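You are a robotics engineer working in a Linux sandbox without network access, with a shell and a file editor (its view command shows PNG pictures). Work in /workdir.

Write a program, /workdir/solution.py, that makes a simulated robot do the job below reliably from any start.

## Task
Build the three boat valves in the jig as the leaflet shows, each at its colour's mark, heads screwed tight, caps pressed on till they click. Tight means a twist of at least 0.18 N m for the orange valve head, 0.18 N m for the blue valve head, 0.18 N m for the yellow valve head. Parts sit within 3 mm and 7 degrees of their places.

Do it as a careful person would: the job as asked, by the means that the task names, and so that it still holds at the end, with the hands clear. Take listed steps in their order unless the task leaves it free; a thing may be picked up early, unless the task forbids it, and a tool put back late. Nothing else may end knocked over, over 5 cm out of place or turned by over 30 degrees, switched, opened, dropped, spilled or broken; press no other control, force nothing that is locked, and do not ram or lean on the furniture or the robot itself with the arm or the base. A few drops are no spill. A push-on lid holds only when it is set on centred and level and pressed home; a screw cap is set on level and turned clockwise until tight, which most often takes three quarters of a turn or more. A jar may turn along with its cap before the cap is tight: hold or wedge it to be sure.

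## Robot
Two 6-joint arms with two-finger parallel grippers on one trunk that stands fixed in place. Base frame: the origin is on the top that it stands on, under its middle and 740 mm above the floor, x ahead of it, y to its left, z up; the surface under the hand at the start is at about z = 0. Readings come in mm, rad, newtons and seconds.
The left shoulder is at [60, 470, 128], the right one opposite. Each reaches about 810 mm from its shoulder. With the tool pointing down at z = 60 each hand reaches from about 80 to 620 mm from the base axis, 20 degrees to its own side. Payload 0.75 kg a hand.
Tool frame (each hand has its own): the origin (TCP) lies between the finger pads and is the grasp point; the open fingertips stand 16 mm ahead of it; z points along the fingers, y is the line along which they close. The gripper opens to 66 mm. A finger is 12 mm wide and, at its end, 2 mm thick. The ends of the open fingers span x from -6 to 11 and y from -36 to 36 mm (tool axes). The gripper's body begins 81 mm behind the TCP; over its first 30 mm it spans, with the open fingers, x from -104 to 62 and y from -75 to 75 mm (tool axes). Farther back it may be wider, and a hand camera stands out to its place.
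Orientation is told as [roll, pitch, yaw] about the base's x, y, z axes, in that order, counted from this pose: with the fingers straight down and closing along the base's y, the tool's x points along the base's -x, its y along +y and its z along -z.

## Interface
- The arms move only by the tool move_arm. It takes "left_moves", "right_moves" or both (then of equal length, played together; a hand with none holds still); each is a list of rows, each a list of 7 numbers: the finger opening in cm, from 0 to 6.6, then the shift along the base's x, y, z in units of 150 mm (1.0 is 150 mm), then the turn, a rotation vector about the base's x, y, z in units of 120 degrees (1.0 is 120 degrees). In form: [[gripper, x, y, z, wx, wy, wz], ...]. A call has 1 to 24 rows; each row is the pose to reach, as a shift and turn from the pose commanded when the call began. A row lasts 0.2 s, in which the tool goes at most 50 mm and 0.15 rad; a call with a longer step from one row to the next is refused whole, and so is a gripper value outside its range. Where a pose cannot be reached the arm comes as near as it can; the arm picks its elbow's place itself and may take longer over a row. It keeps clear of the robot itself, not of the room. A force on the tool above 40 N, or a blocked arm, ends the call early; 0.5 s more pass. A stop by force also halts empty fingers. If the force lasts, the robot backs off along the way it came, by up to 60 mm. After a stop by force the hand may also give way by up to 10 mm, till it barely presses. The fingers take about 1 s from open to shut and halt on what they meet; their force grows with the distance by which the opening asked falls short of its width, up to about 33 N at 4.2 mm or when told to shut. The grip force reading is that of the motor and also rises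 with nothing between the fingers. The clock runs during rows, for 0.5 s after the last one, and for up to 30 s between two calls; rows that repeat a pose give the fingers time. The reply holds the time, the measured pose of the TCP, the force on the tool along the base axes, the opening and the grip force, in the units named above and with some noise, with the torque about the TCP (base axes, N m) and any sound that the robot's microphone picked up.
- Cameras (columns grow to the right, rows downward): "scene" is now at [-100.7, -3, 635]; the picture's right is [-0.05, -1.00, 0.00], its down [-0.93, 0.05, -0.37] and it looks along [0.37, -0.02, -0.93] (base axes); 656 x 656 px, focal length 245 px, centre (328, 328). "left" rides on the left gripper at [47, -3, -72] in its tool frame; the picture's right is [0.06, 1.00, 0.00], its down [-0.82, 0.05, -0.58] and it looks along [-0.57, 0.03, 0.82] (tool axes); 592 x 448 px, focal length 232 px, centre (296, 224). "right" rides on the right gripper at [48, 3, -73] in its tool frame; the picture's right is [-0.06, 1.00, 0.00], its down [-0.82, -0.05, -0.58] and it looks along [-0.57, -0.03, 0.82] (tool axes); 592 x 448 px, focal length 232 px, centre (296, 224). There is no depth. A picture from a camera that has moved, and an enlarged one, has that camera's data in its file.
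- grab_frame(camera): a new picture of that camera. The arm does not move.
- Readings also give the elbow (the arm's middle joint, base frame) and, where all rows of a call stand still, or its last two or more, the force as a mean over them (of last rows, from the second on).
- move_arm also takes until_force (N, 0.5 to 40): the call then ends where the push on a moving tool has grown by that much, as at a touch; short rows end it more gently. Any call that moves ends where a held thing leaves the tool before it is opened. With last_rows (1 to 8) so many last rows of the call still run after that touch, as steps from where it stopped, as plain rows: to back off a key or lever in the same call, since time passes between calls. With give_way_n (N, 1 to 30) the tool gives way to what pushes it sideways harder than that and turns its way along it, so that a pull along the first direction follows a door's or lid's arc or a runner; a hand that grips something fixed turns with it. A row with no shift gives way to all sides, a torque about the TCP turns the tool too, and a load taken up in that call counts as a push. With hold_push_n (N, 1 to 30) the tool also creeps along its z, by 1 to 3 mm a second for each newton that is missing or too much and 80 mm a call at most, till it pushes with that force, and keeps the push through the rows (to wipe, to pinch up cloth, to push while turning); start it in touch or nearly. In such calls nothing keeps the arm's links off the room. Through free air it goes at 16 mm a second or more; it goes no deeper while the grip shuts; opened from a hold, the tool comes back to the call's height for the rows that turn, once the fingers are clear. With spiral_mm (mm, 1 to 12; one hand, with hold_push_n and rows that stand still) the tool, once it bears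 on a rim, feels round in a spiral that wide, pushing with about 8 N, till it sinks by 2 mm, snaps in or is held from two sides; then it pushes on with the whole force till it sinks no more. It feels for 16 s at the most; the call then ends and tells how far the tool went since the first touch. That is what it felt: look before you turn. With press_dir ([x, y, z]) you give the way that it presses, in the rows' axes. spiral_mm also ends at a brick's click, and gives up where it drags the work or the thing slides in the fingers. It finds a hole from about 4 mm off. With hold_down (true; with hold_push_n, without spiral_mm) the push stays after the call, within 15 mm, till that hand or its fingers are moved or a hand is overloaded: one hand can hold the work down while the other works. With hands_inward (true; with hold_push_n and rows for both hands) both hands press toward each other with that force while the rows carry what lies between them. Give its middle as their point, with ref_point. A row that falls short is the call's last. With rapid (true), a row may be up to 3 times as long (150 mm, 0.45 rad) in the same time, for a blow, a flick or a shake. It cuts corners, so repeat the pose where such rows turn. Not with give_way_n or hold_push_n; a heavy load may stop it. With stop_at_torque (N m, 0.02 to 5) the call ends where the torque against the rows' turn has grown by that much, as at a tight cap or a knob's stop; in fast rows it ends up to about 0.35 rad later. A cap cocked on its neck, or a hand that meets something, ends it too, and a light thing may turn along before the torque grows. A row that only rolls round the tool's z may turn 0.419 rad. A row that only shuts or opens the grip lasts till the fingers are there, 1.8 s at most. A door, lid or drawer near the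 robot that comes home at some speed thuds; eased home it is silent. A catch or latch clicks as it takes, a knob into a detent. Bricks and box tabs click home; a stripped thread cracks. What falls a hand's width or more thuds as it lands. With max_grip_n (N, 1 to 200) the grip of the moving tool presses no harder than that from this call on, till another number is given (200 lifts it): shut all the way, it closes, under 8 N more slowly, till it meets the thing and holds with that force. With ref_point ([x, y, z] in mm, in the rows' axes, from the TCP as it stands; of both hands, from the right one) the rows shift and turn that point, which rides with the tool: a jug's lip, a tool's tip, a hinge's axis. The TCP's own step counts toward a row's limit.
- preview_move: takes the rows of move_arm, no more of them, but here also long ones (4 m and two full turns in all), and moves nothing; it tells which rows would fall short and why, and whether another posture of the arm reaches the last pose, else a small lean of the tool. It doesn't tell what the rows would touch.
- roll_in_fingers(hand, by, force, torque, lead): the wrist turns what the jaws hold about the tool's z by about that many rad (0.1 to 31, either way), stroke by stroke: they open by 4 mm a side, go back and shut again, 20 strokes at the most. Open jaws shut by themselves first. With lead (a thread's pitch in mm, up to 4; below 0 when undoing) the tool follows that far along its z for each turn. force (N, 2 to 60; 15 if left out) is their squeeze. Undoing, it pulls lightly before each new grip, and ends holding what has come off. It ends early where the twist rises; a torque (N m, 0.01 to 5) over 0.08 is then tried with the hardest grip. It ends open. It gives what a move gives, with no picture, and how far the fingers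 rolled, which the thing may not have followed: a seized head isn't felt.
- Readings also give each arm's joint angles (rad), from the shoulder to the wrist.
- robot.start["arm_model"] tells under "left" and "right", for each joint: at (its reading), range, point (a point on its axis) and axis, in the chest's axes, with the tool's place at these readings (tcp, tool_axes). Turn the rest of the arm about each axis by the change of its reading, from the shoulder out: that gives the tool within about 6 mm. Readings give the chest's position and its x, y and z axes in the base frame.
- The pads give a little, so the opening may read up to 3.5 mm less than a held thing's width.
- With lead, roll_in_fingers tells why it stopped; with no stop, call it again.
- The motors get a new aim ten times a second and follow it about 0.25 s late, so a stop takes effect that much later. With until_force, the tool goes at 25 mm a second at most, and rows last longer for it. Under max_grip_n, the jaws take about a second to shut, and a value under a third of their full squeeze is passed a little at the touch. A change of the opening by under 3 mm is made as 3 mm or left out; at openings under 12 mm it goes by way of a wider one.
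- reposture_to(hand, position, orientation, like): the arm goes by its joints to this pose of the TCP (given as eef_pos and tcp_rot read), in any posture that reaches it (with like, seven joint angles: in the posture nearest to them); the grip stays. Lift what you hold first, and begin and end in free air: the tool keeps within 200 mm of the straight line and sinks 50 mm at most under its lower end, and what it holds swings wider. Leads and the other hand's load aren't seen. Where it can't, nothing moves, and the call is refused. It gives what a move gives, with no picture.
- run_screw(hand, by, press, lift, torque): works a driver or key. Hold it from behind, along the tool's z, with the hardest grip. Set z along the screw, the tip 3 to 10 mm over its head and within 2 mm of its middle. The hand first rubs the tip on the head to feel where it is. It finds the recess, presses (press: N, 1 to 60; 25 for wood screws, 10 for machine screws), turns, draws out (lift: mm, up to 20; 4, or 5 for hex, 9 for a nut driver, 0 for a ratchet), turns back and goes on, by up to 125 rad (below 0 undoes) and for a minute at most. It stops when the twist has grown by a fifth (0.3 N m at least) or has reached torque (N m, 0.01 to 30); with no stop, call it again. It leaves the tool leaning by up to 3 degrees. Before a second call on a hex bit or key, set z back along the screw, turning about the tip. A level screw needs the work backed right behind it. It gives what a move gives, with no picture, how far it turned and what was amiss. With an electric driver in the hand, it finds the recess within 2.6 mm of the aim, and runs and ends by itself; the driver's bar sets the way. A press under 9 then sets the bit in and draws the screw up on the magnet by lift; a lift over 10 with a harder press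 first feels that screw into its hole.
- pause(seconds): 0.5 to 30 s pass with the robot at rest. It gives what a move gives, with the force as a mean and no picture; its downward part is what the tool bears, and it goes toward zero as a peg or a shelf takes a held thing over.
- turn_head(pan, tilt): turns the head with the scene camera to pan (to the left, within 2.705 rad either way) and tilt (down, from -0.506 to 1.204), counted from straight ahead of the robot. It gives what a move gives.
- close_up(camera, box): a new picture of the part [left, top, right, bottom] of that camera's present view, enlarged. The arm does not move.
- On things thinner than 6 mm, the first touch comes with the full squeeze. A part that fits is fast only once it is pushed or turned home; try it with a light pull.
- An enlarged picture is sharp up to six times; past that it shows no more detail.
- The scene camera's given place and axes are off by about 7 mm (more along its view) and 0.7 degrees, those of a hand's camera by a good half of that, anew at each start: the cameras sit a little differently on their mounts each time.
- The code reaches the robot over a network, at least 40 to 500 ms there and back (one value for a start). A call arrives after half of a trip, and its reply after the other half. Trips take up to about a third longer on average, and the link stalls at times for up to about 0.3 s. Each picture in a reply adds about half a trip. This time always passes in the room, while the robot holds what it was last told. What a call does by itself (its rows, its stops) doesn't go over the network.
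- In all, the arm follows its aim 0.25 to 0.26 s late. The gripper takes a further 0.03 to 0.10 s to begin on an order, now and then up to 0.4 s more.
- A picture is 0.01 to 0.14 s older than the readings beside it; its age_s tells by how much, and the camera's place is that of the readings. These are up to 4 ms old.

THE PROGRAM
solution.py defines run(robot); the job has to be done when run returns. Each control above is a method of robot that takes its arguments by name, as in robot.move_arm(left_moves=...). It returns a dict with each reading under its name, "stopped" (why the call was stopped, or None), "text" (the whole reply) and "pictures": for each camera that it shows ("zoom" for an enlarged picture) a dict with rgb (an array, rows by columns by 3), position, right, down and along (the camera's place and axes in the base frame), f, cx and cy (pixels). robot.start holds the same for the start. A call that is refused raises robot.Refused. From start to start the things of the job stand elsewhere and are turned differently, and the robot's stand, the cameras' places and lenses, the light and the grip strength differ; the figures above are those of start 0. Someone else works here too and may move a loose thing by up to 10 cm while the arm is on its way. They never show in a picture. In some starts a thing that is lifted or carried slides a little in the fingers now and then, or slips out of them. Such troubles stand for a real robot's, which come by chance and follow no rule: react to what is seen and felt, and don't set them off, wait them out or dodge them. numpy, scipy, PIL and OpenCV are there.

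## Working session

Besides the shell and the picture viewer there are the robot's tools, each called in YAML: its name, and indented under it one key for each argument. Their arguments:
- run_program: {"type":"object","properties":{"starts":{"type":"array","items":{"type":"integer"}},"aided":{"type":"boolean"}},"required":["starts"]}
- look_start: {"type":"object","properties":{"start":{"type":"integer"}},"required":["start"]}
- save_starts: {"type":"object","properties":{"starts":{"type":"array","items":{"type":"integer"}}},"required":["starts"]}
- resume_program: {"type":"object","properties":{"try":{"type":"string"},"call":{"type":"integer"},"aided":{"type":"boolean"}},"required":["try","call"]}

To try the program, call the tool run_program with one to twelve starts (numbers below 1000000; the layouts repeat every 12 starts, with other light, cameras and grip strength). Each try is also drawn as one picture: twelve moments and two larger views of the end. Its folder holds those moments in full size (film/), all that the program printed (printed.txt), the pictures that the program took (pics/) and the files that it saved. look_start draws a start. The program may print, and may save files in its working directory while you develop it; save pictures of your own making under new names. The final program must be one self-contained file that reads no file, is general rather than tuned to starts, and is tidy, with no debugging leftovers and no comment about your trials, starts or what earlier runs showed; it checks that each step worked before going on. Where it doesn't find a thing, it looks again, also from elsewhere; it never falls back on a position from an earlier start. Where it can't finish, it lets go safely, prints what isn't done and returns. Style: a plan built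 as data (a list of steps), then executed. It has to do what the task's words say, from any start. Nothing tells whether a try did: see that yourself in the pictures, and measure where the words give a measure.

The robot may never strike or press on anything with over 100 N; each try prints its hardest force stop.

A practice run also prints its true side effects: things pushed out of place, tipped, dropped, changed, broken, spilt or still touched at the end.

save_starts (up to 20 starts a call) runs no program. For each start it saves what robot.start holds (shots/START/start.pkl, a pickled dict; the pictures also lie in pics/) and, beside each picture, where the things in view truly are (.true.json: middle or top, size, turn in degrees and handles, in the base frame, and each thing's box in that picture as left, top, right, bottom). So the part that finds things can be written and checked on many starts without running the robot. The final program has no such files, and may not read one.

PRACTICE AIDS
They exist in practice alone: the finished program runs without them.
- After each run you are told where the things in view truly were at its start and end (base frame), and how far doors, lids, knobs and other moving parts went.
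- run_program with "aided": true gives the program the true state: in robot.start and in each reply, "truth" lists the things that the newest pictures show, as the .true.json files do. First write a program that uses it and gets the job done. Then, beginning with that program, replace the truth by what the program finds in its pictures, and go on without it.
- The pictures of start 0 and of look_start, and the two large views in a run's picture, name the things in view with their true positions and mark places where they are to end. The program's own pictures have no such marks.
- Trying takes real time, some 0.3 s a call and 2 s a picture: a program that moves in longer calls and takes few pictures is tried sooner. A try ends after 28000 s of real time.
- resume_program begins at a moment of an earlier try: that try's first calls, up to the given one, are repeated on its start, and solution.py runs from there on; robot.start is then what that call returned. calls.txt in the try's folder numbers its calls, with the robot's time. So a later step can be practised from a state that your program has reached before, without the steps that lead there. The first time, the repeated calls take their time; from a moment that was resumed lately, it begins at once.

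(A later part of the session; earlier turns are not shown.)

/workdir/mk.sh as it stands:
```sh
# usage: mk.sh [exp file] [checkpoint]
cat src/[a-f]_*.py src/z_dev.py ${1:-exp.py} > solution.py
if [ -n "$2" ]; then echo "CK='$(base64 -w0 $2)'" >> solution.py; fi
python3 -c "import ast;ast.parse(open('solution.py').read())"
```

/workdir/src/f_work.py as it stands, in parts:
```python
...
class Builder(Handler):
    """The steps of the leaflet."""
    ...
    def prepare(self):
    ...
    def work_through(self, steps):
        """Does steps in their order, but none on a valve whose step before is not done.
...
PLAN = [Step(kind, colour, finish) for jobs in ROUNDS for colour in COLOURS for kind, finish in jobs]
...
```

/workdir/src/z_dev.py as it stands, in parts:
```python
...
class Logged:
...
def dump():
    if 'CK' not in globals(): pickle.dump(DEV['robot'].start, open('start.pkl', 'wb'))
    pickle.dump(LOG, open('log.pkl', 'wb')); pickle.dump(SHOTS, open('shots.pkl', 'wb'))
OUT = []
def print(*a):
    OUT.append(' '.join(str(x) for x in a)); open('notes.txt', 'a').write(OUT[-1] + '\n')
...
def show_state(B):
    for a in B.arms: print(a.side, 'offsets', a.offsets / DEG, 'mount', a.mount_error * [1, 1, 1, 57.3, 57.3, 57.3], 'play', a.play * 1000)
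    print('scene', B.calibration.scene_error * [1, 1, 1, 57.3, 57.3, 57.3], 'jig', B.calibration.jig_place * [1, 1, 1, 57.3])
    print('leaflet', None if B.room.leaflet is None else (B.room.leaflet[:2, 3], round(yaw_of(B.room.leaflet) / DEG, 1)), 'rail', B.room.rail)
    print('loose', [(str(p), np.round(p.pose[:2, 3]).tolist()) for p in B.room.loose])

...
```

run_program:
  starts: [200,201,202,203,204,205,206,207,208,209,210,211]

```text
start 200: the program ran to its end; ended at 2235 s after 1675 calls; force stops 0; side effects: none; picture: runs/041_start200/film.png
truly, at the start (base frame, mm): orange valve base middle [381.0, 403.0, 17.0], turned 173.0 degrees; white poppet middle [296.0, 124.0, 13.0], turned -118.0 degrees; black seal middle [-43.0, 215.0, 4.0], turned -61.0 degrees; blue valve base middle [146.0, 114.0, 17.0], turned 141.0 degrees; white poppet middle [140.0, 243.0, 13.0], turned 97.0 degrees; black seal middle [225.0, 415.0, 4.0], turned 92.0 degrees; yellow valve base middle [307.0, -88.0, 17.0], turned 176.0 degrees; white poppet middle [201.0, 343.0, 13.0], turned -19.0 degrees; black seal middle [413.0, 213.0, 4.0], turned 21.0 degrees; orange valve head middle [323.0, -263.0, 14.0], turned -159.0 degrees; orange dust cap middle [193.0, -502.0, 8.0], turned -56.0 degrees; blue valve head middle [58.0, -265.0, 14.0], turned -152.0 degrees; blue dust cap middle [228.0, -321.0, 8.0], turned -101.0 degrees; yellow valve head middle [142.0, -308.0, 14.0], turned -103.0 degrees; yellow dust cap middle [190.0, -384.0, 8.0], turned -4.0 degrees; leaflet middle [508.0, -144.0, 133.0], turned -82.0 degrees
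truly, at the end (base frame, mm): orange valve base middle [171.0, -5.0, 30.0], turned 90.0 degrees; white poppet middle [171.0, -5.0, 46.0], turned -119.0 degrees; black seal middle [171.0, -4.0, 35.0], turned -177.0 degrees; blue valve base middle [169.0, -101.0, 30.0], turned 90.0 degrees; white poppet middle [170.0, -101.0, 46.0], turned 110.0 degrees; black seal middle [169.0, -196.0, 35.0], turned 46.0 degrees; yellow valve base middle [169.0, -196.0, 30.0], turned -90.0 degrees; white poppet middle [169.0, -196.0, 46.0], turned -15.0 degrees; black seal middle [169.0, -101.0, 35.0], turned 26.0 degrees; orange valve head middle [171.0, -5.0, 53.0], turned -134.0 degrees; orange dust cap middle [171.0, -5.0, 63.0], turned 34.0 degrees; blue valve head middle [169.0, -101.0, 53.0], turned -172.0 degrees; blue dust cap middle [169.0, -101.0, 63.0], turned -70.0 degrees; yellow valve head middle [169.0, -196.0, 53.0], turned -95.0 degrees; yellow dust cap middle [169.0, -196.0, 63.0], turned 41.0 degrees; leaflet middle [508.0, -144.0, 133.0], turned -82.0 degrees
The yellow valve's base, attempt 1: the yellow base does not go into place
The yellow valve's base, attempt 2: the yellow base does not go into place
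The yellow valve's base, attempt 3: the yellow base does not go into place
The yellow valve's base, attempt 4: the yellow base does not go into place
The yellow valve's base, attempt 5: the yellow base does not go into place
The yellow valve's base, attempt 6: the yellow base does not go into place
The yellow valve's base, attempt 7: the yellow base does not go into place
All three valves are built.

start 201: the program ran to its end; ended at 1657 s after 1248 calls; force stops 0; side effects: none; picture: runs/041_start201/film.png
truly, at the start (base frame, mm): orange valve base middle [273.0, 141.0, 17.0], turned -171.0 degrees; white poppet middle [365.0, 204.0, 13.0], turned -171.0 degrees; black seal middle [457.0, 443.0, 4.0], turned 38.0 degrees; blue valve base middle [365.0, -66.0, 17.0], turned 117.0 degrees; white poppet middle [375.0, 258.0, 13.0], turned -154.0 degrees; black seal middle [149.0, 7.0, 4.0], turned 58.0 degrees; yellow valve base middle [175.0, 172.0, 17.0], turned 174.0 degrees; white poppet middle [299.0, 252.0, 13.0], turned 130.0 degrees; black seal middle [411.0, 355.0, 4.0], turned -121.0 degrees; orange valve head middle [392.0, -300.0, 14.0], turned -8.0 degrees; orange dust cap middle [247.0, -364.0, 8.0], turned 71.0 degrees; blue valve head middle [183.0, -174.0, 14.0], turned 69.0 degrees; blue dust cap middle [320.0, -390.0, 8.0], turned 111.0 degrees; yellow valve head middle [388.0, -155.0, 14.0], turned 118.0 degrees; yellow dust cap middle [63.0, -209.0, 8.0], turned 72.0 degrees; leaflet middle [586.0, -137.0, 133.0], turned -98.0 degrees
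truly, at the end (base frame, mm): orange valve base middle [270.0, 45.0, 30.0], turned -91.0 degrees; white poppet middle [269.0, -51.0, 46.0], turned 145.0 degrees; black seal middle [269.0, -146.0, 35.0], turned -51.0 degrees; blue valve base middle [269.0, -50.0, 30.0], turned 89.0 degrees; black seal middle [269.0, -51.0, 35.0], turned 43.0 degrees; yellow valve base middle [269.0, -146.0, 30.0], turned 90.0 degrees; white poppet middle [271.0, 46.0, 46.0], turned 112.0 degrees; black seal middle [270.0, 45.0, 35.0], turned -168.0 degrees; orange valve head middle [270.0, 45.0, 53.0], turned 1.0 degrees; orange dust cap middle [270.0, 45.0, 63.0], turned 131.0 degrees; blue valve head middle [269.0, -50.0, 53.0], turned 124.0 degrees; blue dust cap middle [269.0, -50.0, 63.0], turned 156.0 degrees; yellow valve head middle [269.0, -146.0, 53.0], turned 126.0 degrees; yellow dust cap middle [269.0, -146.0, 63.0], turned 43.0 degrees; leaflet middle [586.0, -137.0, 133.0], turned -98.0 degrees
All three valves are built.

start 202: the program ran to its end; ended at 1769 s after 1250 calls; force stops 0; side effects: none; picture: runs/041_start202/film.png
truly, at the start (base frame, mm): orange valve base middle [566.0, 274.0, 17.0], turned -59.0 degrees; white poppet middle [260.0, 398.0, 13.0], turned 147.0 degrees; black seal middle [157.0, 343.0, 4.0], turned 152.0 degrees; blue valve base middle [360.0, 9.0, 17.0], turned 117.0 degrees; white poppet middle [146.0, 6.0, 13.0], turned 65.0 degrees; black seal middle [72.0, 234.0, 4.0], turned 23.0 degrees; yellow valve base middle [282.0, 150.0, 17.0], turned 65.0 degrees; white poppet middle [199.0, 128.0, 13.0], turned 31.0 degrees; black seal middle [405.0, 480.0, 4.0], turned -105.0 degrees; orange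 valve head middle [390.0, -140.0, 14.0], turned -179.0 degrees; orange dust cap middle [313.0, -414.0, 8.0], turned -6.0 degrees; blue valve head middle [46.0, -229.0, 14.0], turned 133.0 degrees; blue dust cap middle [377.0, -320.0, 8.0], turned 37.0 degrees; yellow valve head middle [281.0, -245.0, 14.0], turned 105.0 degrees; yellow dust cap middle [214.0, -415.0, 8.0], turned -96.0 degrees; leaflet middle [602.0, -31.0, 133.0], turned -81.0 degrees
truly, at the end (base frame, mm): orange valve base middle [271.0, 44.0, 30.0], turned -90.0 degrees; black seal middle [271.0, 44.0, 35.0], turned 152.0 degrees; blue valve base middle [270.0, -50.0, 30.0], turned 90.0 degrees; black seal middle [271.0, -50.0, 35.0], turned -22.0 degrees; yellow valve base middle [270.0, -145.0, 30.0], turned 90.0 degrees; black seal middle [270.0, -146.0, 35.0], turned 149.0 degrees; orange valve head middle [271.0, 44.0, 53.0], turned -121.0 degrees; orange dust cap middle [271.0, 44.0, 63.0], turned 70.0 degrees; blue valve head middle [270.0, -50.0, 53.0], turned 100.0 degrees; blue dust cap middle [270.0, -50.0, 63.0], turned 70.0 degrees; yellow valve head middle [270.0, -145.0, 53.0], turned 101.0 degrees; yellow dust cap middle [270.0, -145.0, 63.0], turned -44.0 degrees
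The blue valve's base, attempt 1: the blue base does not go into place
All three valves are built.

start 203: the program ran to its end; ended at 1800 s after 1339 calls; force stops 0; side effects: none; picture: runs/041_start203/film.png
truly, at the start (base frame, mm): orange valve base middle [127.0, 47.0, 17.0], turned -125.0 degrees; white poppet middle [421.0, 204.0, 13.0], turned -28.0 degrees; black seal middle [442.0, 363.0, 4.0], turned 101.0 degrees; blue valve base middle [358.0, 120.0, 17.0], turned 101.0 degrees; white poppet middle [302.0, 227.0, 13.0], turned -67.0 degrees; black seal middle [587.0, 336.0, 4.0], turned 11.0 degrees; yellow valve base middle [155.0, 155.0, 17.0], turned 85.0 degrees; white poppet middle [443.0, 436.0, 13.0], turned 69.0 degrees; black seal middle [182.0, 378.0, 4.0], turned -120.0 degrees; orange valve head middle [367.0, -102.0, 14.0], turned -158.0 degrees; orange dust cap middle [289.0, -195.0, 8.0], turned 70.0 degrees; blue valve head middle [106.0, -271.0, 14.0], turned -114.0 degrees; blue dust cap middle [427.0, -237.0, 8.0], turned -61.0 degrees; yellow valve head middle [208.0, -178.0, 14.0], turned -114.0 degrees; yellow dust cap middle [226.0, -338.0, 8.0], turned 134.0 degrees; leaflet middle [629.0, 53.0, 133.0], turned -91.0 degrees
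truly, at the end (base frame, mm): orange valve base middle [270.0, 95.0, 30.0], turned -91.0 degrees; white poppet middle [270.0, 0.0, 46.0], turned -42.0 degrees; black seal middle [270.0, 0.0, 35.0], turned 43.0 degrees; blue valve base middle [269.0, 0.0, 30.0], turned 89.0 degrees; black seal middle [270.0, -96.0, 35.0], turned 85.0 degrees; yellow valve base middle [269.0, -95.0, 30.0], turned 89.0 degrees; black seal middle [270.0, 96.0, 35.0], turned -136.0 degrees; orange valve head middle [270.0, 95.0, 53.0], turned 176.0 degrees; orange dust cap middle [270.0, 95.0, 63.0], turned 105.0 degrees; blue valve head middle [269.0, 0.0, 53.0], turned -138.0 degrees; blue dust cap middle [269.0, 0.0, 63.0], turned -31.0 degrees; yellow valve head middle [269.0, -95.0, 53.0], turned -117.0 degrees; yellow dust cap middle [269.0, -95.0, 63.0], turned 163.0 degrees
The blue valve's seal, attempt 1: the left hand was stopped: stopped in row 4 (left hand): the held thing left the tool; the commanded pose is now the measured one
The orange valve's head, attempt 1: the left hand was stopped: stopped in row 4 (left hand): the held thing left the tool; the commanded pose is now the measured one
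The blue valve's head, attempt 1: the blue head has slid in the fingers
All three valves are built.

start 204: the program ran to its end; ended at 2269 s after 1344 calls; force stops 0; side effects: none; picture: runs/041_start204/film.png
truly, at the start (base frame, mm): orange valve base middle [385.0, 188.0, 17.0], turned -25.0 degrees; white poppet middle [172.0, 328.0, 13.0], turned 159.0 degrees; black seal middle [459.0, 332.0, 4.0], turned -30.0 degrees; blue valve base middle [271.0, 82.0, 17.0], turned -100.0 degrees; white poppet middle [537.0, 220.0, 13.0], turned -67.0 degrees; black seal middle [183.0, -89.0, 4.0], turned 14.0 degrees; yellow valve base middle [321.0, 298.0, 17.0], turned -136.0 degrees; white poppet middle [357.0, -106.0, 13.0], turned 150.0 degrees; black seal middle [446.0, 32.0, 4.0], turned 75.0 degrees; orange valve head middle [374.0, -223.0, 14.0], turned 15.0 degrees; orange dust cap middle [185.0, -406.0, 8.0], turned -57.0 degrees; blue valve head middle [95.0, -220.0, 14.0], turned -54.0 degrees; blue dust cap middle [365.0, -407.0, 8.0], turned 79.0 degrees; yellow valve head middle [416.0, -337.0, 14.0], turned 126.0 degrees; yellow dust cap middle [286.0, -435.0, 8.0], turned -5.0 degrees; leaflet middle [626.0, -37.0, 133.0], turned -87.0 degrees
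truly, at the end (base frame, mm): orange valve base middle [271.0, -5.0, 30.0], turned -91.0 degrees; black seal middle [270.0, -196.0, 35.0], turned -114.0 degrees; blue valve base middle [270.0, -101.0, 30.0], turned -90.0 degrees; black seal middle [270.0, -6.0, 35.0], turned 171.0 degrees; yellow valve base middle [270.0, -195.0, 30.0], turned 88.0 degrees; black seal middle [270.0, -101.0, 35.0], turned 129.0 degrees; orange valve head middle [271.0, -5.0, 53.0], turned 38.0 degrees; orange dust cap middle [271.0, -5.0, 63.0], turned -15.0 degrees; blue valve head middle [270.0, -101.0, 53.0], turned -76.0 degrees; blue dust cap middle [270.0, -101.0, 63.0], turned 125.0 degrees; yellow valve head middle [270.0, -195.0, 53.0], turned 147.0 degrees; yellow dust cap middle [270.0, -195.0, 63.0], turned 39.0 degrees
The yellow valve's poppet, attempt 1: the white poppet is not where it was
The orange valve's seal, attempt 1: the black seal has slid in the fingers
The orange valve's seal, attempt 2: the right hand was stopped: stopped in row 8 (right hand): the held thing left the tool; the commanded pose is now the measured one
The orange valve's seal, attempt 3: the black seal is not where it was
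All three valves are built.

start 205: the program ran to its end; ended at 1632 s after 1220 calls; force stops 0; side effects: none; picture: runs/041_start205/film.png
truly, at the start (base frame, mm): orange valve base middle [181.0, 94.0, 17.0], turned 12.0 degrees; white poppet middle [413.0, 131.0, 13.0], turned -43.0 degrees; black seal middle [359.0, 285.0, 4.0], turned 55.0 degrees; blue valve base middle [532.0, 446.0, 17.0], turned 129.0 degrees; white poppet middle [431.0, 204.0, 13.0], turned -2.0 degrees; black seal middle [375.0, 47.0, 4.0], turned -4.0 degrees; yellow valve base middle [227.0, 264.0, 17.0], turned 141.0 degrees; white poppet middle [343.0, 401.0, 13.0], turned -50.0 degrees; black seal middle [265.0, 361.0, 4.0], turned -143.0 degrees; orange valve head middle [381.0, -145.0, 14.0], turned -168.0 degrees; orange dust cap middle [251.0, -276.0, 8.0], turned 128.0 degrees; blue valve head middle [112.0, -260.0, 14.0], turned 113.0 degrees; blue dust cap middle [320.0, -331.0, 8.0], turned 118.0 degrees; yellow valve head middle [169.0, -182.0, 14.0], turned -100.0 degrees; yellow dust cap middle [159.0, -347.0, 8.0], turned -61.0 degrees; leaflet middle [630.0, -6.0, 133.0], turned -91.0 degrees
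truly, at the end (base frame, mm): orange valve base middle [270.0, 95.0, 30.0], turned -91.0 degrees; black seal middle [271.0, 0.0, 35.0], turned 27.0 degrees; blue valve base middle [270.0, 0.0, 30.0], turned 90.0 degrees; black seal middle [269.0, -96.0, 35.0], turned 27.0 degrees; yellow valve base middle [270.0, -95.0, 30.0], turned 90.0 degrees; black seal middle [271.0, 95.0, 35.0], turned -175.0 degrees; orange valve head middle [270.0, 95.0, 53.0], turned 169.0 degrees; orange dust cap middle [270.0, 95.0, 63.0], turned 173.0 degrees; blue valve head middle [270.0, 0.0, 53.0], turned 94.0 degrees; blue dust cap middle [270.0, 0.0, 63.0], turned 164.0 degrees; yellow valve head middle [270.0, -95.0, 53.0], turned -118.0 degrees; yellow dust cap middle [270.0, -95.0, 63.0], turned -60.0 degrees
All three valves are built.

start 206: the program ran to its end; ended at 2245 s after 1317 calls; force stops 0; side effects: none; picture: runs/041_start206/film.png
truly, at the start (base frame, mm): orange valve base middle [382.0, 276.0, 17.0], turned -100.0 degrees; white poppet middle [399.0, 415.0, 13.0], turned 161.0 degrees; black seal middle [91.0, -32.0, 4.0], turned 149.0 degrees; blue valve base middle [383.0, -41.0, 17.0], turned -83.0 degrees; white poppet middle [234.0, 326.0, 13.0], turned -1.0 degrees; black seal middle [204.0, 264.0, 4.0], turned -75.0 degrees; yellow valve base middle [358.0, 77.0, 17.0], turned 100.0 degrees; white poppet middle [141.0, 133.0, 13.0], turned -99.0 degrees; black seal middle [203.0, 485.0, 4.0], turned 132.0 degrees; orange valve head middle [412.0, -151.0, 14.0], turned -31.0 degrees; orange dust cap middle [360.0, -398.0, 8.0], turned 108.0 degrees; blue valve head middle [191.0, -181.0, 14.0], turned 107.0 degrees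; blue dust cap middle [587.0, -304.0, 8.0], turned 35.0 degrees; yellow valve head middle [420.0, -252.0, 14.0], turned -90.0 degrees; yellow dust cap middle [164.0, -334.0, 8.0], turned -152.0 degrees; leaflet middle [602.0, -10.0, 133.0], turned -84.0 degrees
truly, at the end (base frame, mm): orange valve base middle [270.0, 95.0, 30.0], turned -90.0 degrees; black seal middle [270.0, -94.0, 35.0], turned 116.0 degrees; blue valve base middle [271.0, 0.0, 30.0], turned -90.0 degrees; black seal middle [270.0, 1.0, 35.0], turned -93.0 degrees; yellow valve base middle [270.0, -95.0, 30.0], turned 90.0 degrees; black seal middle [270.0, 95.0, 35.0], turned 9.0 degrees; orange valve head middle [270.0, 95.0, 53.0], turned -38.0 degrees; orange dust cap middle [270.0, 95.0, 63.0], turned -162.0 degrees; blue valve head middle [271.0, 0.0, 53.0], turned 106.0 degrees; blue dust cap middle [271.0, 0.0, 63.0], turned -178.0 degrees; yellow valve head middle [270.0, -95.0, 53.0], turned -69.0 degrees; yellow dust cap middle [270.0, -95.0, 63.0], turned -153.0 degrees
The blue valve's base, attempt 1: the blue base is not where it was
The yellow valve's base, attempt 1: the fingers missed the yellow base
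The yellow valve's base, attempt 2: the fingers missed the yellow base
The yellow valve's base, attempt 3: the fingers missed the yellow base
The yellow valve's base, attempt 4: the fingers missed the yellow base
The yellow valve's base, attempt 5: the fingers missed the yellow base
The yellow valve's base, attempt 6: the fingers missed the yellow base
All three valves are built.

start 207: the program ran to its end; ended at 1875 s after 1306 calls; force stops 0; side effects: none; picture: runs/041_start207/film.png
truly, at the start (base frame, mm): orange valve base middle [135.0, -49.0, 17.0], turned -92.0 degrees; white poppet middle [420.0, 127.0, 13.0], turned 115.0 degrees; black seal middle [405.0, 200.0, 4.0], turned 0.0 degrees; blue valve base middle [229.0, 358.0, 17.0], turned 135.0 degrees; white poppet middle [333.0, 109.0, 13.0], turned 58.0 degrees; black seal middle [236.0, 209.0, 4.0], turned -28.0 degrees; yellow valve base middle [437.0, -1.0, 17.0], turned 25.0 degrees; white poppet middle [452.0, 341.0, 13.0], turned 42.0 degrees; black seal middle [386.0, 313.0, 4.0], turned -152.0 degrees; orange valve head middle [426.0, -218.0, 14.0], turned 78.0 degrees; orange dust cap middle [441.0, -449.0, 8.0], turned 41.0 degrees; blue valve head middle [194.0, -294.0, 14.0], turned -176.0 degrees; blue dust cap middle [287.0, -297.0, 8.0], turned -94.0 degrees; yellow valve head middle [165.0, -199.0, 14.0], turned 71.0 degrees; yellow dust cap middle [227.0, -412.0, 8.0], turned 29.0 degrees; leaflet middle [619.0, -101.0, 133.0], turned -89.0 degrees
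truly, at the end (base frame, mm): orange valve base middle [271.0, 44.0, 30.0], turned -90.0 degrees; black seal middle [271.0, -50.0, 35.0], turned -59.0 degrees; blue valve base middle [270.0, -50.0, 30.0], turned 90.0 degrees; black seal middle [271.0, 44.0, 35.0], turned -44.0 degrees; yellow valve base middle [271.0, -145.0, 30.0], turned 89.0 degrees; black seal middle [271.0, -144.0, 35.0], turned 128.0 degrees; orange valve head middle [271.0, 44.0, 53.0], turned 103.0 degrees; orange dust cap middle [271.0, 44.0, 63.0], turned 131.0 degrees; blue valve head middle [270.0, -50.0, 53.0], turned 180.0 degrees; blue dust cap middle [270.0, -50.0, 63.0], turned -77.0 degrees; yellow valve head middle [271.0, -145.0, 53.0], turned 67.0 degrees; yellow dust cap middle [271.0, -145.0, 63.0], turned 74.0 degrees
All three valves are built.

start 208: the program ran to its end; ended at 1839 s after 1363 calls; force stops 0; side effects: none; picture: runs/041_start208/film.png
truly, at the start (base frame, mm): orange valve base middle [442.0, 187.0, 17.0], turned -1.0 degrees; white poppet middle [110.0, 292.0, 13.0], turned 70.0 degrees; black seal middle [174.0, 85.0, 4.0], turned 11.0 degrees; blue valve base middle [358.0, -36.0, 17.0], turned 179.0 degrees; white poppet middle [278.0, 323.0, 13.0], turned 178.0 degrees; black seal middle [447.0, 286.0, 4.0], turned -169.0 degrees; yellow valve base middle [200.0, 486.0, 17.0], turned -115.0 degrees; white poppet middle [440.0, 83.0, 13.0], turned 108.0 degrees; black seal middle [559.0, 421.0, 4.0], turned -139.0 degrees; orange valve head middle [380.0, -122.0, 14.0], turned -73.0 degrees; orange dust cap middle [322.0, -267.0, 8.0], turned 89.0 degrees; blue valve head middle [90.0, -72.0, 14.0], turned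 66.0 degrees; blue dust cap middle [482.0, -224.0, 8.0], turned 145.0 degrees; yellow valve head middle [187.0, -21.0, 14.0], turned -11.0 degrees; yellow dust cap middle [200.0, -188.0, 8.0], turned -134.0 degrees; leaflet middle [605.0, 51.0, 133.0], turned -88.0 degrees
truly, at the end (base frame, mm): orange valve base middle [270.0, 145.0, 30.0], turned -90.0 degrees; black seal middle [270.0, 146.0, 35.0], turned 25.0 degrees; blue valve base middle [270.0, 50.0, 30.0], turned 90.0 degrees; white poppet middle [271.0, 49.0, 46.0], turned 149.0 degrees; black seal middle [271.0, 49.0, 35.0], turned -143.0 degrees; yellow valve base middle [270.0, -45.0, 30.0], turned 90.0 degrees; black seal middle [270.0, -44.0, 35.0], turned 149.0 degrees; orange valve head middle [270.0, 145.0, 53.0], turned -79.0 degrees; orange dust cap middle [270.0, 145.0, 63.0], turned 149.0 degrees; blue valve head middle [270.0, 50.0, 53.0], turned 104.0 degrees; blue dust cap middle [270.0, 50.0, 63.0], turned 42.0 degrees; yellow valve head middle [270.0, -45.0, 53.0], turned 42.0 degrees; yellow dust cap middle [270.0, -45.0, 63.0], turned -134.0 degrees
The orange valve's base, attempt 1: the orange base is not where it was
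All three valves are built.

start 209: the program ran to its end; ended at 1964 s after 1376 calls; force stops 0; side effects: none; picture: runs/041_start209/film.png
truly, at the start (base frame, mm): orange valve base middle [351.0, 259.0, 17.0], turned -23.0 degrees; white poppet middle [454.0, 484.0, 13.0], turned -180.0 degrees; black seal middle [233.0, 236.0, 4.0], turned 144.0 degrees; blue valve base middle [370.0, -77.0, 17.0], turned 69.0 degrees; white poppet middle [187.0, 90.0, 13.0], turned 92.0 degrees; black seal middle [406.0, 120.0, 4.0], turned 22.0 degrees; yellow valve base middle [122.0, 6.0, 17.0], turned 98.0 degrees; white poppet middle [210.0, 168.0, 13.0], turned 119.0 degrees; black seal middle [493.0, 340.0, 4.0], turned 39.0 degrees; orange valve head middle [412.0, -170.0, 14.0], turned 41.0 degrees; orange dust cap middle [369.0, -313.0, 8.0], turned -34.0 degrees; blue valve head middle [34.0, -94.0, 14.0], turned -65.0 degrees; blue dust cap middle [487.0, -258.0, 8.0], turned -134.0 degrees; yellow valve head middle [284.0, -197.0, 14.0], turned -83.0 degrees; yellow dust cap middle [221.0, -275.0, 8.0], turned -89.0 degrees; leaflet middle [602.0, 1.0, 133.0], turned -91.0 degrees
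truly, at the end (base frame, mm): orange valve base middle [270.0, 95.0, 30.0], turned -92.0 degrees; black seal middle [270.0, 95.0, 35.0], turned 142.0 degrees; blue valve base middle [270.0, 0.0, 30.0], turned 90.0 degrees; white poppet middle [269.0, -95.0, 46.0], turned 166.0 degrees; black seal middle [269.0, -96.0, 35.0], turned -9.0 degrees; yellow valve base middle [269.0, -96.0, 30.0], turned 90.0 degrees; orange valve head middle [270.0, 95.0, 53.0], turned -22.0 degrees; orange dust cap middle [270.0, 95.0, 63.0], turned 23.0 degrees; blue valve head middle [270.0, 0.0, 53.0], turned -101.0 degrees; blue dust cap middle [270.0, 0.0, 63.0], turned 138.0 degrees; yellow valve head middle [269.0, -96.0, 53.0], turned -88.0 degrees; yellow dust cap middle [269.0, -96.0, 63.0], turned -74.0 degrees
The yellow valve's base, attempt 1: the yellow base has slid in the fingers
The yellow valve's seal, attempt 1: the black seal has slid in the fingers
The orange valve's head, attempt 1: the left hand was stopped: stopped in row 4 (left hand): the held thing left the tool; the commanded pose is now the measured one
The blue valve's cap, attempt 1: the blue cap has slid in the fingers
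All three valves are built.

start 210: the program ran to its end; ended at 2013 s after 1268 calls; force stops 0; side effects: none; picture: runs/041_start210/film.png
truly, at the start (base frame, mm): orange valve base middle [162.0, -8.0, 17.0], turned 168.0 degrees; white poppet middle [93.0, 50.0, 13.0], turned -37.0 degrees; black seal middle [218.0, 313.0, 4.0], turned 16.0 degrees; blue valve base middle [363.0, 84.0, 17.0], turned -155.0 degrees; white poppet middle [444.0, 42.0, 13.0], turned -129.0 degrees; black seal middle [290.0, 469.0, 4.0], turned -115.0 degrees; yellow valve base middle [157.0, 227.0, 17.0], turned 176.0 degrees; white poppet middle [489.0, 325.0, 13.0], turned -138.0 degrees; black seal middle [429.0, 366.0, 4.0], turned -92.0 degrees; orange valve head middle [397.0, -51.0, 14.0], turned 42.0 degrees; orange dust cap middle [279.0, -303.0, 8.0], turned -80.0 degrees; blue valve head middle [77.0, -120.0, 14.0], turned -69.0 degrees; blue dust cap middle [463.0, -301.0, 8.0], turned 121.0 degrees; yellow valve head middle [216.0, -262.0, 14.0], turned -88.0 degrees; yellow dust cap middle [365.0, -341.0, 8.0], turned 101.0 degrees; leaflet middle [621.0, 26.0, 133.0], turned -93.0 degrees
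truly, at the end (base frame, mm): orange valve base middle [271.0, 95.0, 30.0], turned -91.0 degrees; black seal middle [271.0, 95.0, 35.0], turned -2.0 degrees; blue valve base middle [270.0, 0.0, 30.0], turned -90.0 degrees; black seal middle [269.0, 0.0, 35.0], turned 168.0 degrees; yellow valve base middle [270.0, -96.0, 30.0], turned 90.0 degrees; black seal middle [269.0, -96.0, 35.0], turned -161.0 degrees; orange valve head middle [271.0, 95.0, 53.0], turned 35.0 degrees; orange dust cap middle [271.0, 95.0, 63.0], turned -33.0 degrees; blue valve head middle [270.0, 0.0, 53.0], turned -60.0 degrees; blue dust cap middle [270.0, 0.0, 63.0], turned 168.0 degrees; yellow valve head middle [270.0, -96.0, 53.0], turned -94.0 degrees; yellow dust cap middle [270.0, -96.0, 63.0], turned 135.0 degrees
All three valves are built.

start 211: the program ran to its end; ended at 1949 s after 1244 calls; force stops 0; side effects: none; picture: runs/041_start211/film.png
truly, at the start (base frame, mm): orange valve base middle [465.0, 202.0, 17.0], turned 104.0 degrees; white poppet middle [394.0, 267.0, 13.0], turned 176.0 degrees; black seal middle [590.0, 259.0, 4.0], turned -115.0 degrees; blue valve base middle [151.0, -105.0, 17.0], turned 109.0 degrees; white poppet middle [428.0, -89.0, 13.0], turned -126.0 degrees; black seal middle [169.0, 337.0, 4.0], turned -160.0 degrees; yellow valve base middle [197.0, 187.0, 17.0], turned -59.0 degrees; white poppet middle [295.0, 113.0, 13.0], turned 125.0 degrees; black seal middle [374.0, 89.0, 4.0], turned -24.0 degrees; orange valve head middle [404.0, -208.0, 14.0], turned -113.0 degrees; orange dust cap middle [245.0, -441.0, 8.0], turned 107.0 degrees; blue valve head middle [157.0, -220.0, 14.0], turned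 117.0 degrees; blue dust cap middle [261.0, -560.0, 8.0], turned 130.0 degrees; yellow valve head middle [350.0, -335.0, 14.0], turned -7.0 degrees; yellow dust cap middle [129.0, -307.0, 8.0], turned 101.0 degrees; leaflet middle [609.0, -76.0, 133.0], turned -90.0 degrees
truly, at the end (base frame, mm): orange valve base middle [269.0, -5.0, 30.0], turned 90.0 degrees; white poppet middle [270.0, -196.0, 46.0], turned 96.0 degrees; black seal middle [269.0, -195.0, 35.0], turned -72.0 degrees; blue valve base middle [270.0, -100.0, 30.0], turned 90.0 degrees; white poppet middle [269.0, -5.0, 46.0], turned -142.0 degrees; black seal middle [270.0, -100.0, 35.0], turned 172.0 degrees; yellow valve base middle [270.0, -195.0, 30.0], turned -91.0 degrees; white poppet middle [269.0, -100.0, 46.0], turned 134.0 degrees; black seal middle [269.0, -4.0, 35.0], turned -38.0 degrees; orange valve head middle [270.0, -5.0, 53.0], turned -75.0 degrees; orange dust cap middle [270.0, -5.0, 63.0], turned 152.0 degrees; blue valve head middle [270.0, -100.0, 53.0], turned 98.0 degrees; blue dust cap middle [270.0, -100.0, 63.0], turned -139.0 degrees; yellow valve head middle [270.0, -195.0, 53.0], turned 2.0 degrees; yellow dust cap middle [270.0, -195.0, 63.0], turned 86.0 degrees
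All three valves are built.
```

```bash
cd /workdir && cmp solution.py old/solution_041.py && ls runs/041_start206 && ls runs/041_start206/pics | head -100 | tr '\n' ' ' && sed -n 80,175p runs/041_start206/calls.txt | tr '\n' ';'
```

```text
calls.txt
film
film.png
pics
printed.txt
solution.py
000_left.json 000_left.png 000_right.json 000_right.png 000_scene.json 000_scene.png 005_scene.json 005_scene.png 006_zoom.json 006_zoom.png 007_zoom.json 007_zoom.png 008_zoom.json 008_zoom.png 009_zoom.json 009_zoom.png 010_left.json 010_left.png 013_left.json 013_left.png 015_left.json 015_left.png 019_left.json 019_left.png 022_left.json 022_left.png 025_left.json 025_left.png 029_left.json 029_left.png 032_right.json 032_right.png 034_right.json 034_right.png 037_right.json 037_right.png 041_right.json 041_right.png 044_right.json 044_right.png 047_right.json 047_right.png 051_right.json 051_right.png 054_zoom.json 054_zoom.png 055_zoom.json 055_zoom.png 056_zoom.json 056_zoom.png 060_left.json 060_left.png 062_left.json 062_left.png 071_left.json 071_left.png 077_left.json 077_left.png 095_left.json 095_left.png 1008_right.json 1008_right.png 100_right.json 100_right.png 1013_right.json 1013_right.png 1016_right.json 1016_right.png 1018_right.json 1018_right.png 1025_right.json 1025_right.png 1030_right.json 1030_right.png 1050_right.json 1050_right.png 106_zoom.json 106_zoom.png 107_zoom.json 107_zoom.png 1083_right.json 1083_right.png 108_zoom.json 108_zoom.png 1108_right.json 1108_right.png 111_right.json 111_right.png 1120_right.json 1120_right.png 1131_right.json 1131_right.png 1135_right.json 1135_right.png 1137_right.json 1137_right.png 1145_right.json 1145_right.png 1147_zoom.json 1147_zoom.png 80 145.0 s move_arm;81 146.7 s move_arm;82 148.4 s move_arm;83 152.7 s move_arm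;84 153.2 s close_up;85 153.7 s close_up;86 154.3 s close_up;87 155.7 s preview_move;88 160.1 s move_arm;89 160.5 s grab_frame;90 162.5 s move_arm;91 162.8 s grab_frame;92 165.0 s move_arm;93 166.5 s move_arm;94 168.0 s move_arm;95 169.5 s move_arm;96 171.1 s move_arm;97 172.1 s move_arm;98 174.4 s move_arm;99 174.8 s grab_frame;100 176.7 s move_arm;101 177.1 s preview_move;102 179.6 s move_arm;103 181.4 s move_arm;104 181.8 s grab_frame;105 183.8 s move_arm;106 185.3 s move_arm;107 186.9 s move_arm;108 188.4 s move_arm;109 189.8 s move_arm;110 191.3 s move_arm;111 192.7 s move_arm;112 194.2 s move_arm;113 195.7 s move_arm;114 197.2 s move_arm;115 198.7 s move_arm;116 200.2 s move_arm;117 201.7 s move_arm;118 203.2 s move_arm;119 204.6 s move_arm;120 206.1 s move_arm;121 207.7 s move_arm;122 209.2 s move_arm;123 210.7 s move_arm;124 212.2 s move_arm;125 213.7 s move_arm;126 215.2 s move_arm;127 216.7 s move_arm;128 217.9 s move_arm;129 219.5 s move_arm;130 221.2 s move_arm;131 221.6 s grab_frame;132 223.3 s preview_move;133 228.6 s move_arm;134 232.3 s move_arm;135 232.8 s grab_frame;136 234.8 s move_arm;137 235.2 s grab_frame;138 237.1 s move_arm;139 238.5 s move_arm;140 240.0 s move_arm;141 241.2 s move_arm;142 243.5 s move_arm;143 243.8 s grab_frame;144 245.8 s move_arm;145 247.5 s move_arm;146 252.5 s move_arm;147 257.6 s move_arm;148 257.9 s close_up;149 258.5 s close_up;150 259.1 s close_up;151 261.4 s preview_move;152 266.3 s move_arm;153 271.2 s move_arm;154 271.6 s grab_frame;155 273.6 s move_arm;156 273.9 s grab_frame;157 275.9 s move_arm;158 277.4 s move_arm;159 278.9 s move_arm;160 280.4 s move_arm;161 281.9 s move_arm;162 283.4 s move_arm;163 284.9 s move_arm;164 286.2 s move_arm;165 287.8 s move_arm;166 289.3 s move_arm;167 290.8 s move_arm;168 292.3 s move_arm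;169 293.8 s move_arm;170 295.3 s move_arm;171 296.8 s move_arm;172 298.2 s move_arm;173 299.4 s move_arm;174 301.7 s move_arm;175 302.1 s grab_frame;
```

View /workdir/runs/041_start206/film.png

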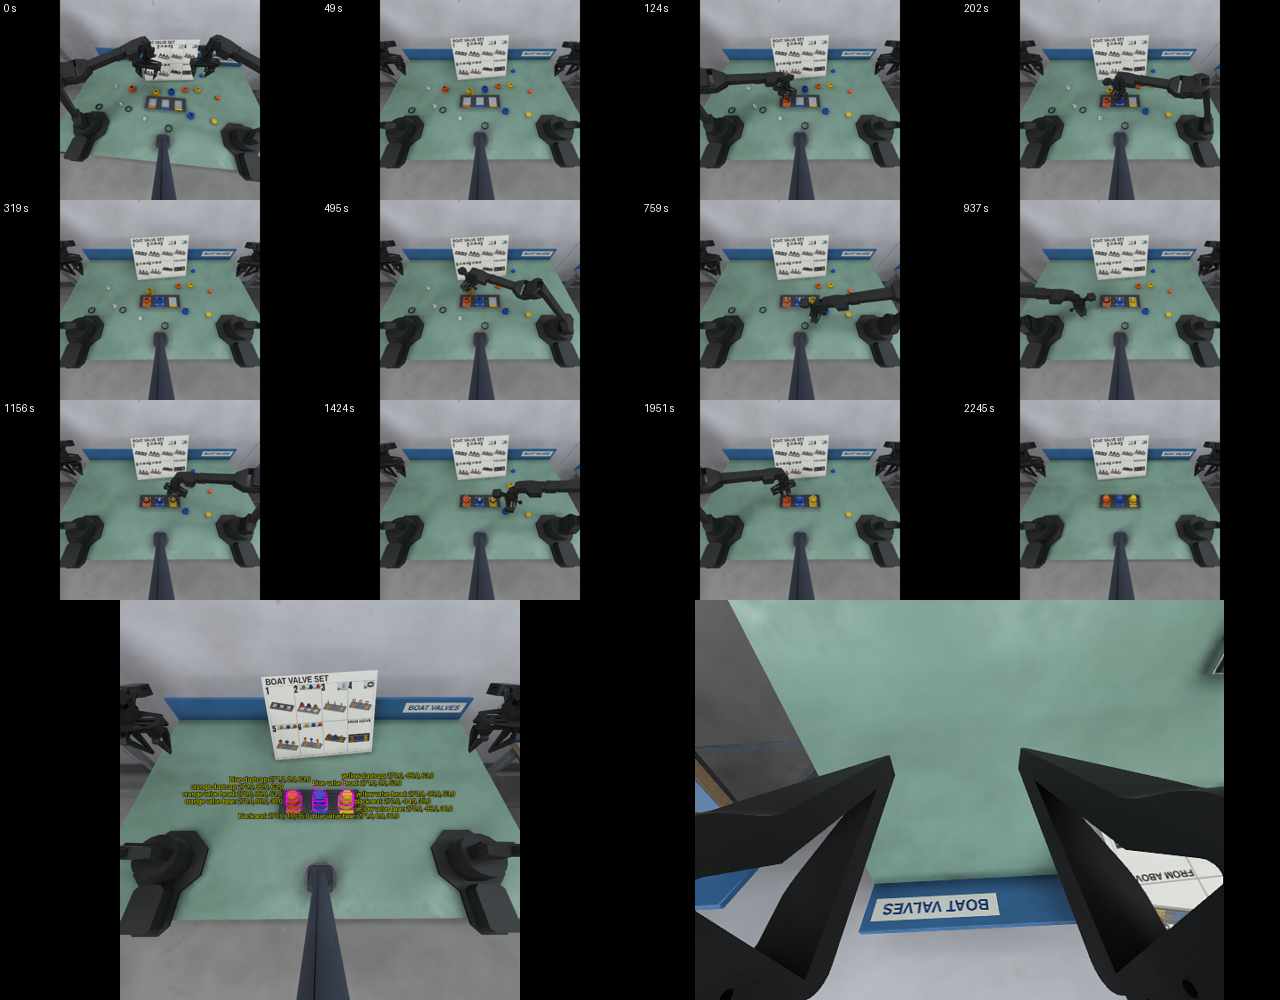

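```bash
cd /workdir && ls runs/041_start206/pics | grep png | sort -n | sed -n 22,70p | tr '\n' ' '; cat mont.py; cat runs/041_start206/pics/111_right.json | head -c 600; echo; ls runs/041_start200/pics | grep png | sort -n | sed -n 22,100p | tr '\n' ' '
```

```text
051_right.png 054_zoom.png 055_zoom.png 056_zoom.png 060_left.png 062_left.png 071_left.png 077_left.png 095_left.png 100_right.png 106_zoom.png 107_zoom.png 108_zoom.png 111_right.png 114_right.png 123_right.png 129_right.png 159_right.png 164_right.png 166_right.png 173_right.png 179_zoom.png 180_zoom.png 181_zoom.png 186_right.png 188_right.png 209_right.png 214_zoom.png 215_zoom.png 216_zoom.png 221_right.png 223_right.png 232_right.png 238_zoom.png 239_zoom.png 240_zoom.png 244_right.png 246_right.png 252_right.png 257_zoom.png 258_zoom.png 259_zoom.png 264_right.png 266_right.png 275_right.png 280_zoom.png 281_zoom.png 282_zoom.png 287_right.png import sys
from PIL import Image, ImageDraw
def mont(files,out,cols=3,scale=1.0,rot=False):
    ims=[Image.open(f).convert('RGB') for f in files]
    if rot: ims=[i.rotate(180) for i in ims]
    w=int(max(i.width for i in ims)*scale); h=int(max(i.height for i in ims)*scale)
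    W=Image.new('RGB',(w*cols,h*((len(ims)+cols-1)//cols)))
    for k,(i,f) in enumerate(zip(ims,files)):
        i=i.resize((int(i.width*scale),int(i.height*scale)),Image.LANCZOS)
        ImageDraw.Draw(i).text((3,3),f.split('/')[-1],fill=(255,0,255))
        W.paste(i,((k%cols)*w,(k//cols)*h))
    W.save(out)
if __name__=='__main__':
    a=sys.argv[1:]
    mont(a[4:],a[0],int(a[1]),float(a[2]),a[3]=='1')
{"position": [389.4, -121.8, 163.8], "right": [-0.7896, 0.613, 0.0289], "down": [0.5228, 0.6473, 0.5546], "along": [0.3212, 0.453, -0.8316], "f": 232.1, "cx": 296.0, "cy": 224.0, "age_s": 0.035}
050_zoom.png 051_zoom.png 052_zoom.png 056_left.png 058_left.png 067_left.png 074_left.png 102_left.png 108_right.png 110_right.png 142_right.png 144_zoom.png 167_right.png 169_right.png 178_right.png 183_right.png 204_right.png 207_right.png 209_right.png 219_right.png 225_right.png 240_zoom.png 259_zoom.png 260_zoom.png 261_zoom.png 265_right.png 267_right.png 289_right.png 295_right.png 314_zoom.png 331_zoom.png 332_zoom.png 333_zoom.png 336_right.png 338_right.png 347_right.png 352_right.png 370_zoom.png 387_zoom.png 388_zoom.png 389_zoom.png 392_right.png 394_right.png 403_right.png 408_right.png 437_zoom.png 454_zoom.png 455_zoom.png 456_zoom.png 459_right.png 461_right.png 478_right.png 483_right.png 495_zoom.png 511_zoom.png 512_zoom.png 513_zoom.png 517_right.png 519_right.png 528_right.png 533_right.png 546_zoom.png 561_zoom.png 562_zoom.png 563_zoom.png 566_right.png 568_right.png 579_right.png 584_right.png 595_zoom.png 613_zoom.png 614_zoom.png 615_zoom.png 618_right.png 620_right.png 627_right.png 632_right.png 651_right.png 656_left.png 
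```

```bash
cd /workdir && P=runs/041_start206/pics; Q=runs/041_start200/pics; python3 mont.py /tmp/m206.png 3 0.8 0 $P/166_right.png $P/173_right.png $P/209_right.png $P/232_right.png $P/252_right.png $P/275_right.png; python3 mont.py /tmp/m200.png 3 0.8 0 $Q/219_right.png $Q/225_right.png $Q/240_zoom.png $Q/295_right.png $Q/352_right.png $Q/632_right.png
```

```text
(no output)
```

View /tmp/m206.png

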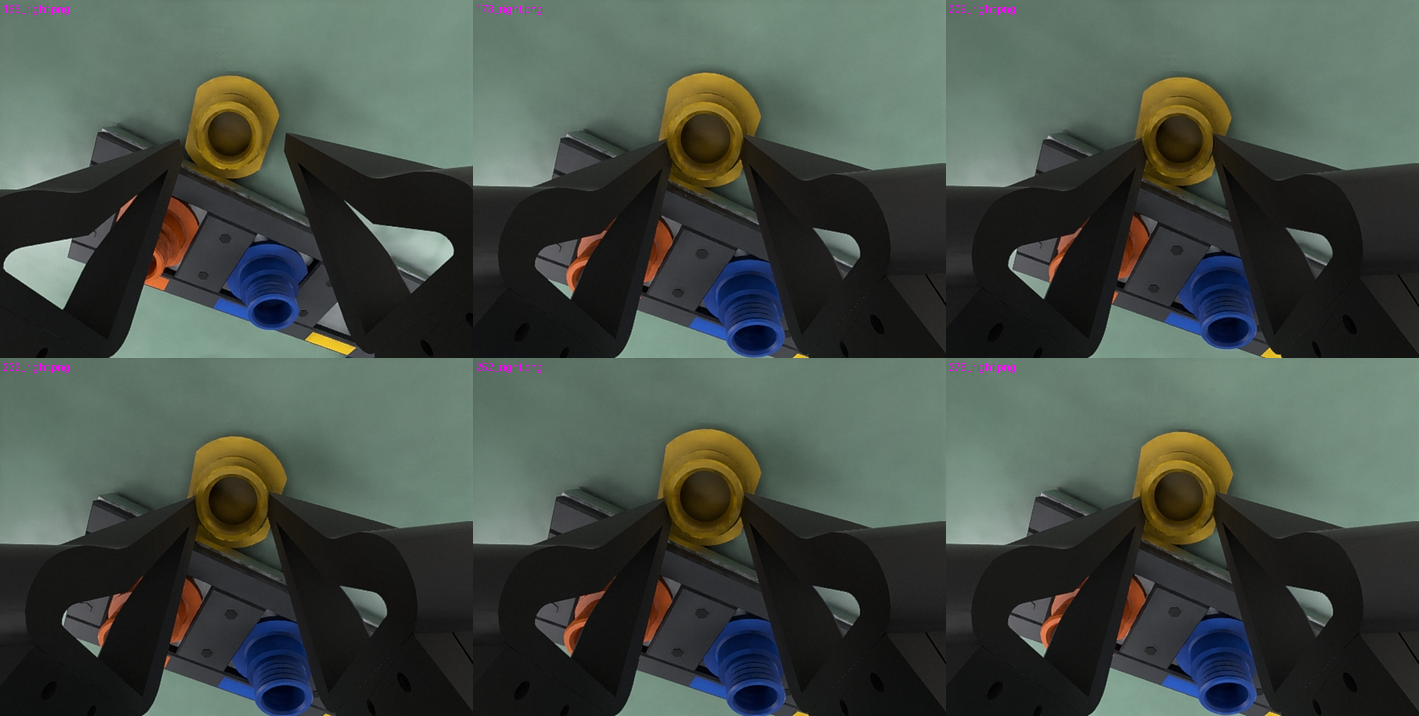

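View /tmp/m200.png

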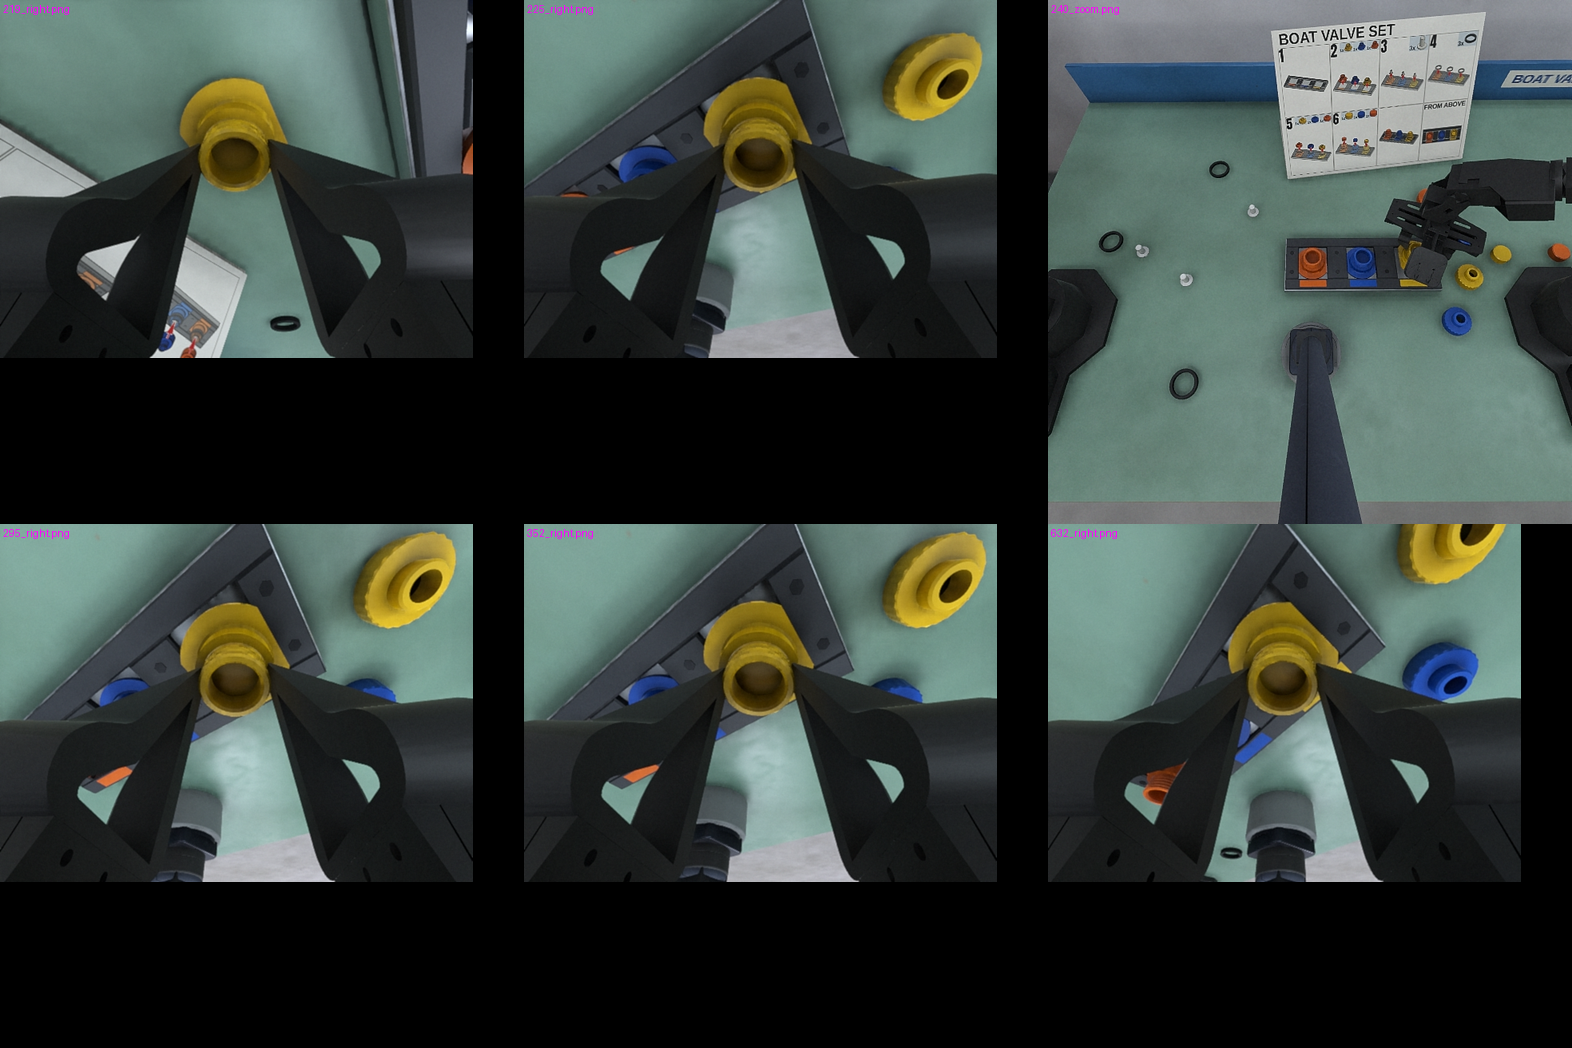

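```bash
cd /workdir && cat > exp_base.py <<'E'
def run(robot):
    import builtins
    robot = Logged(robot); t0 = time.time()
    try:
        B = DEV['B'] = Builder(robot); B.prepare(); show_state(B)
        B.work_through(PLAN[:3])
    except Exception: print(traceback.format_exc())
    dump()
    builtins.print('\n'.join([l[:150] for l in OUT if l.startswith(('The ', 'Clearing', 'Trace'))][-14:]), 'calls %d real %.0f' % (DEV['n'], time.time() - t0))
E
sh mk.sh exp_base.py
```

```text
(no output)
```

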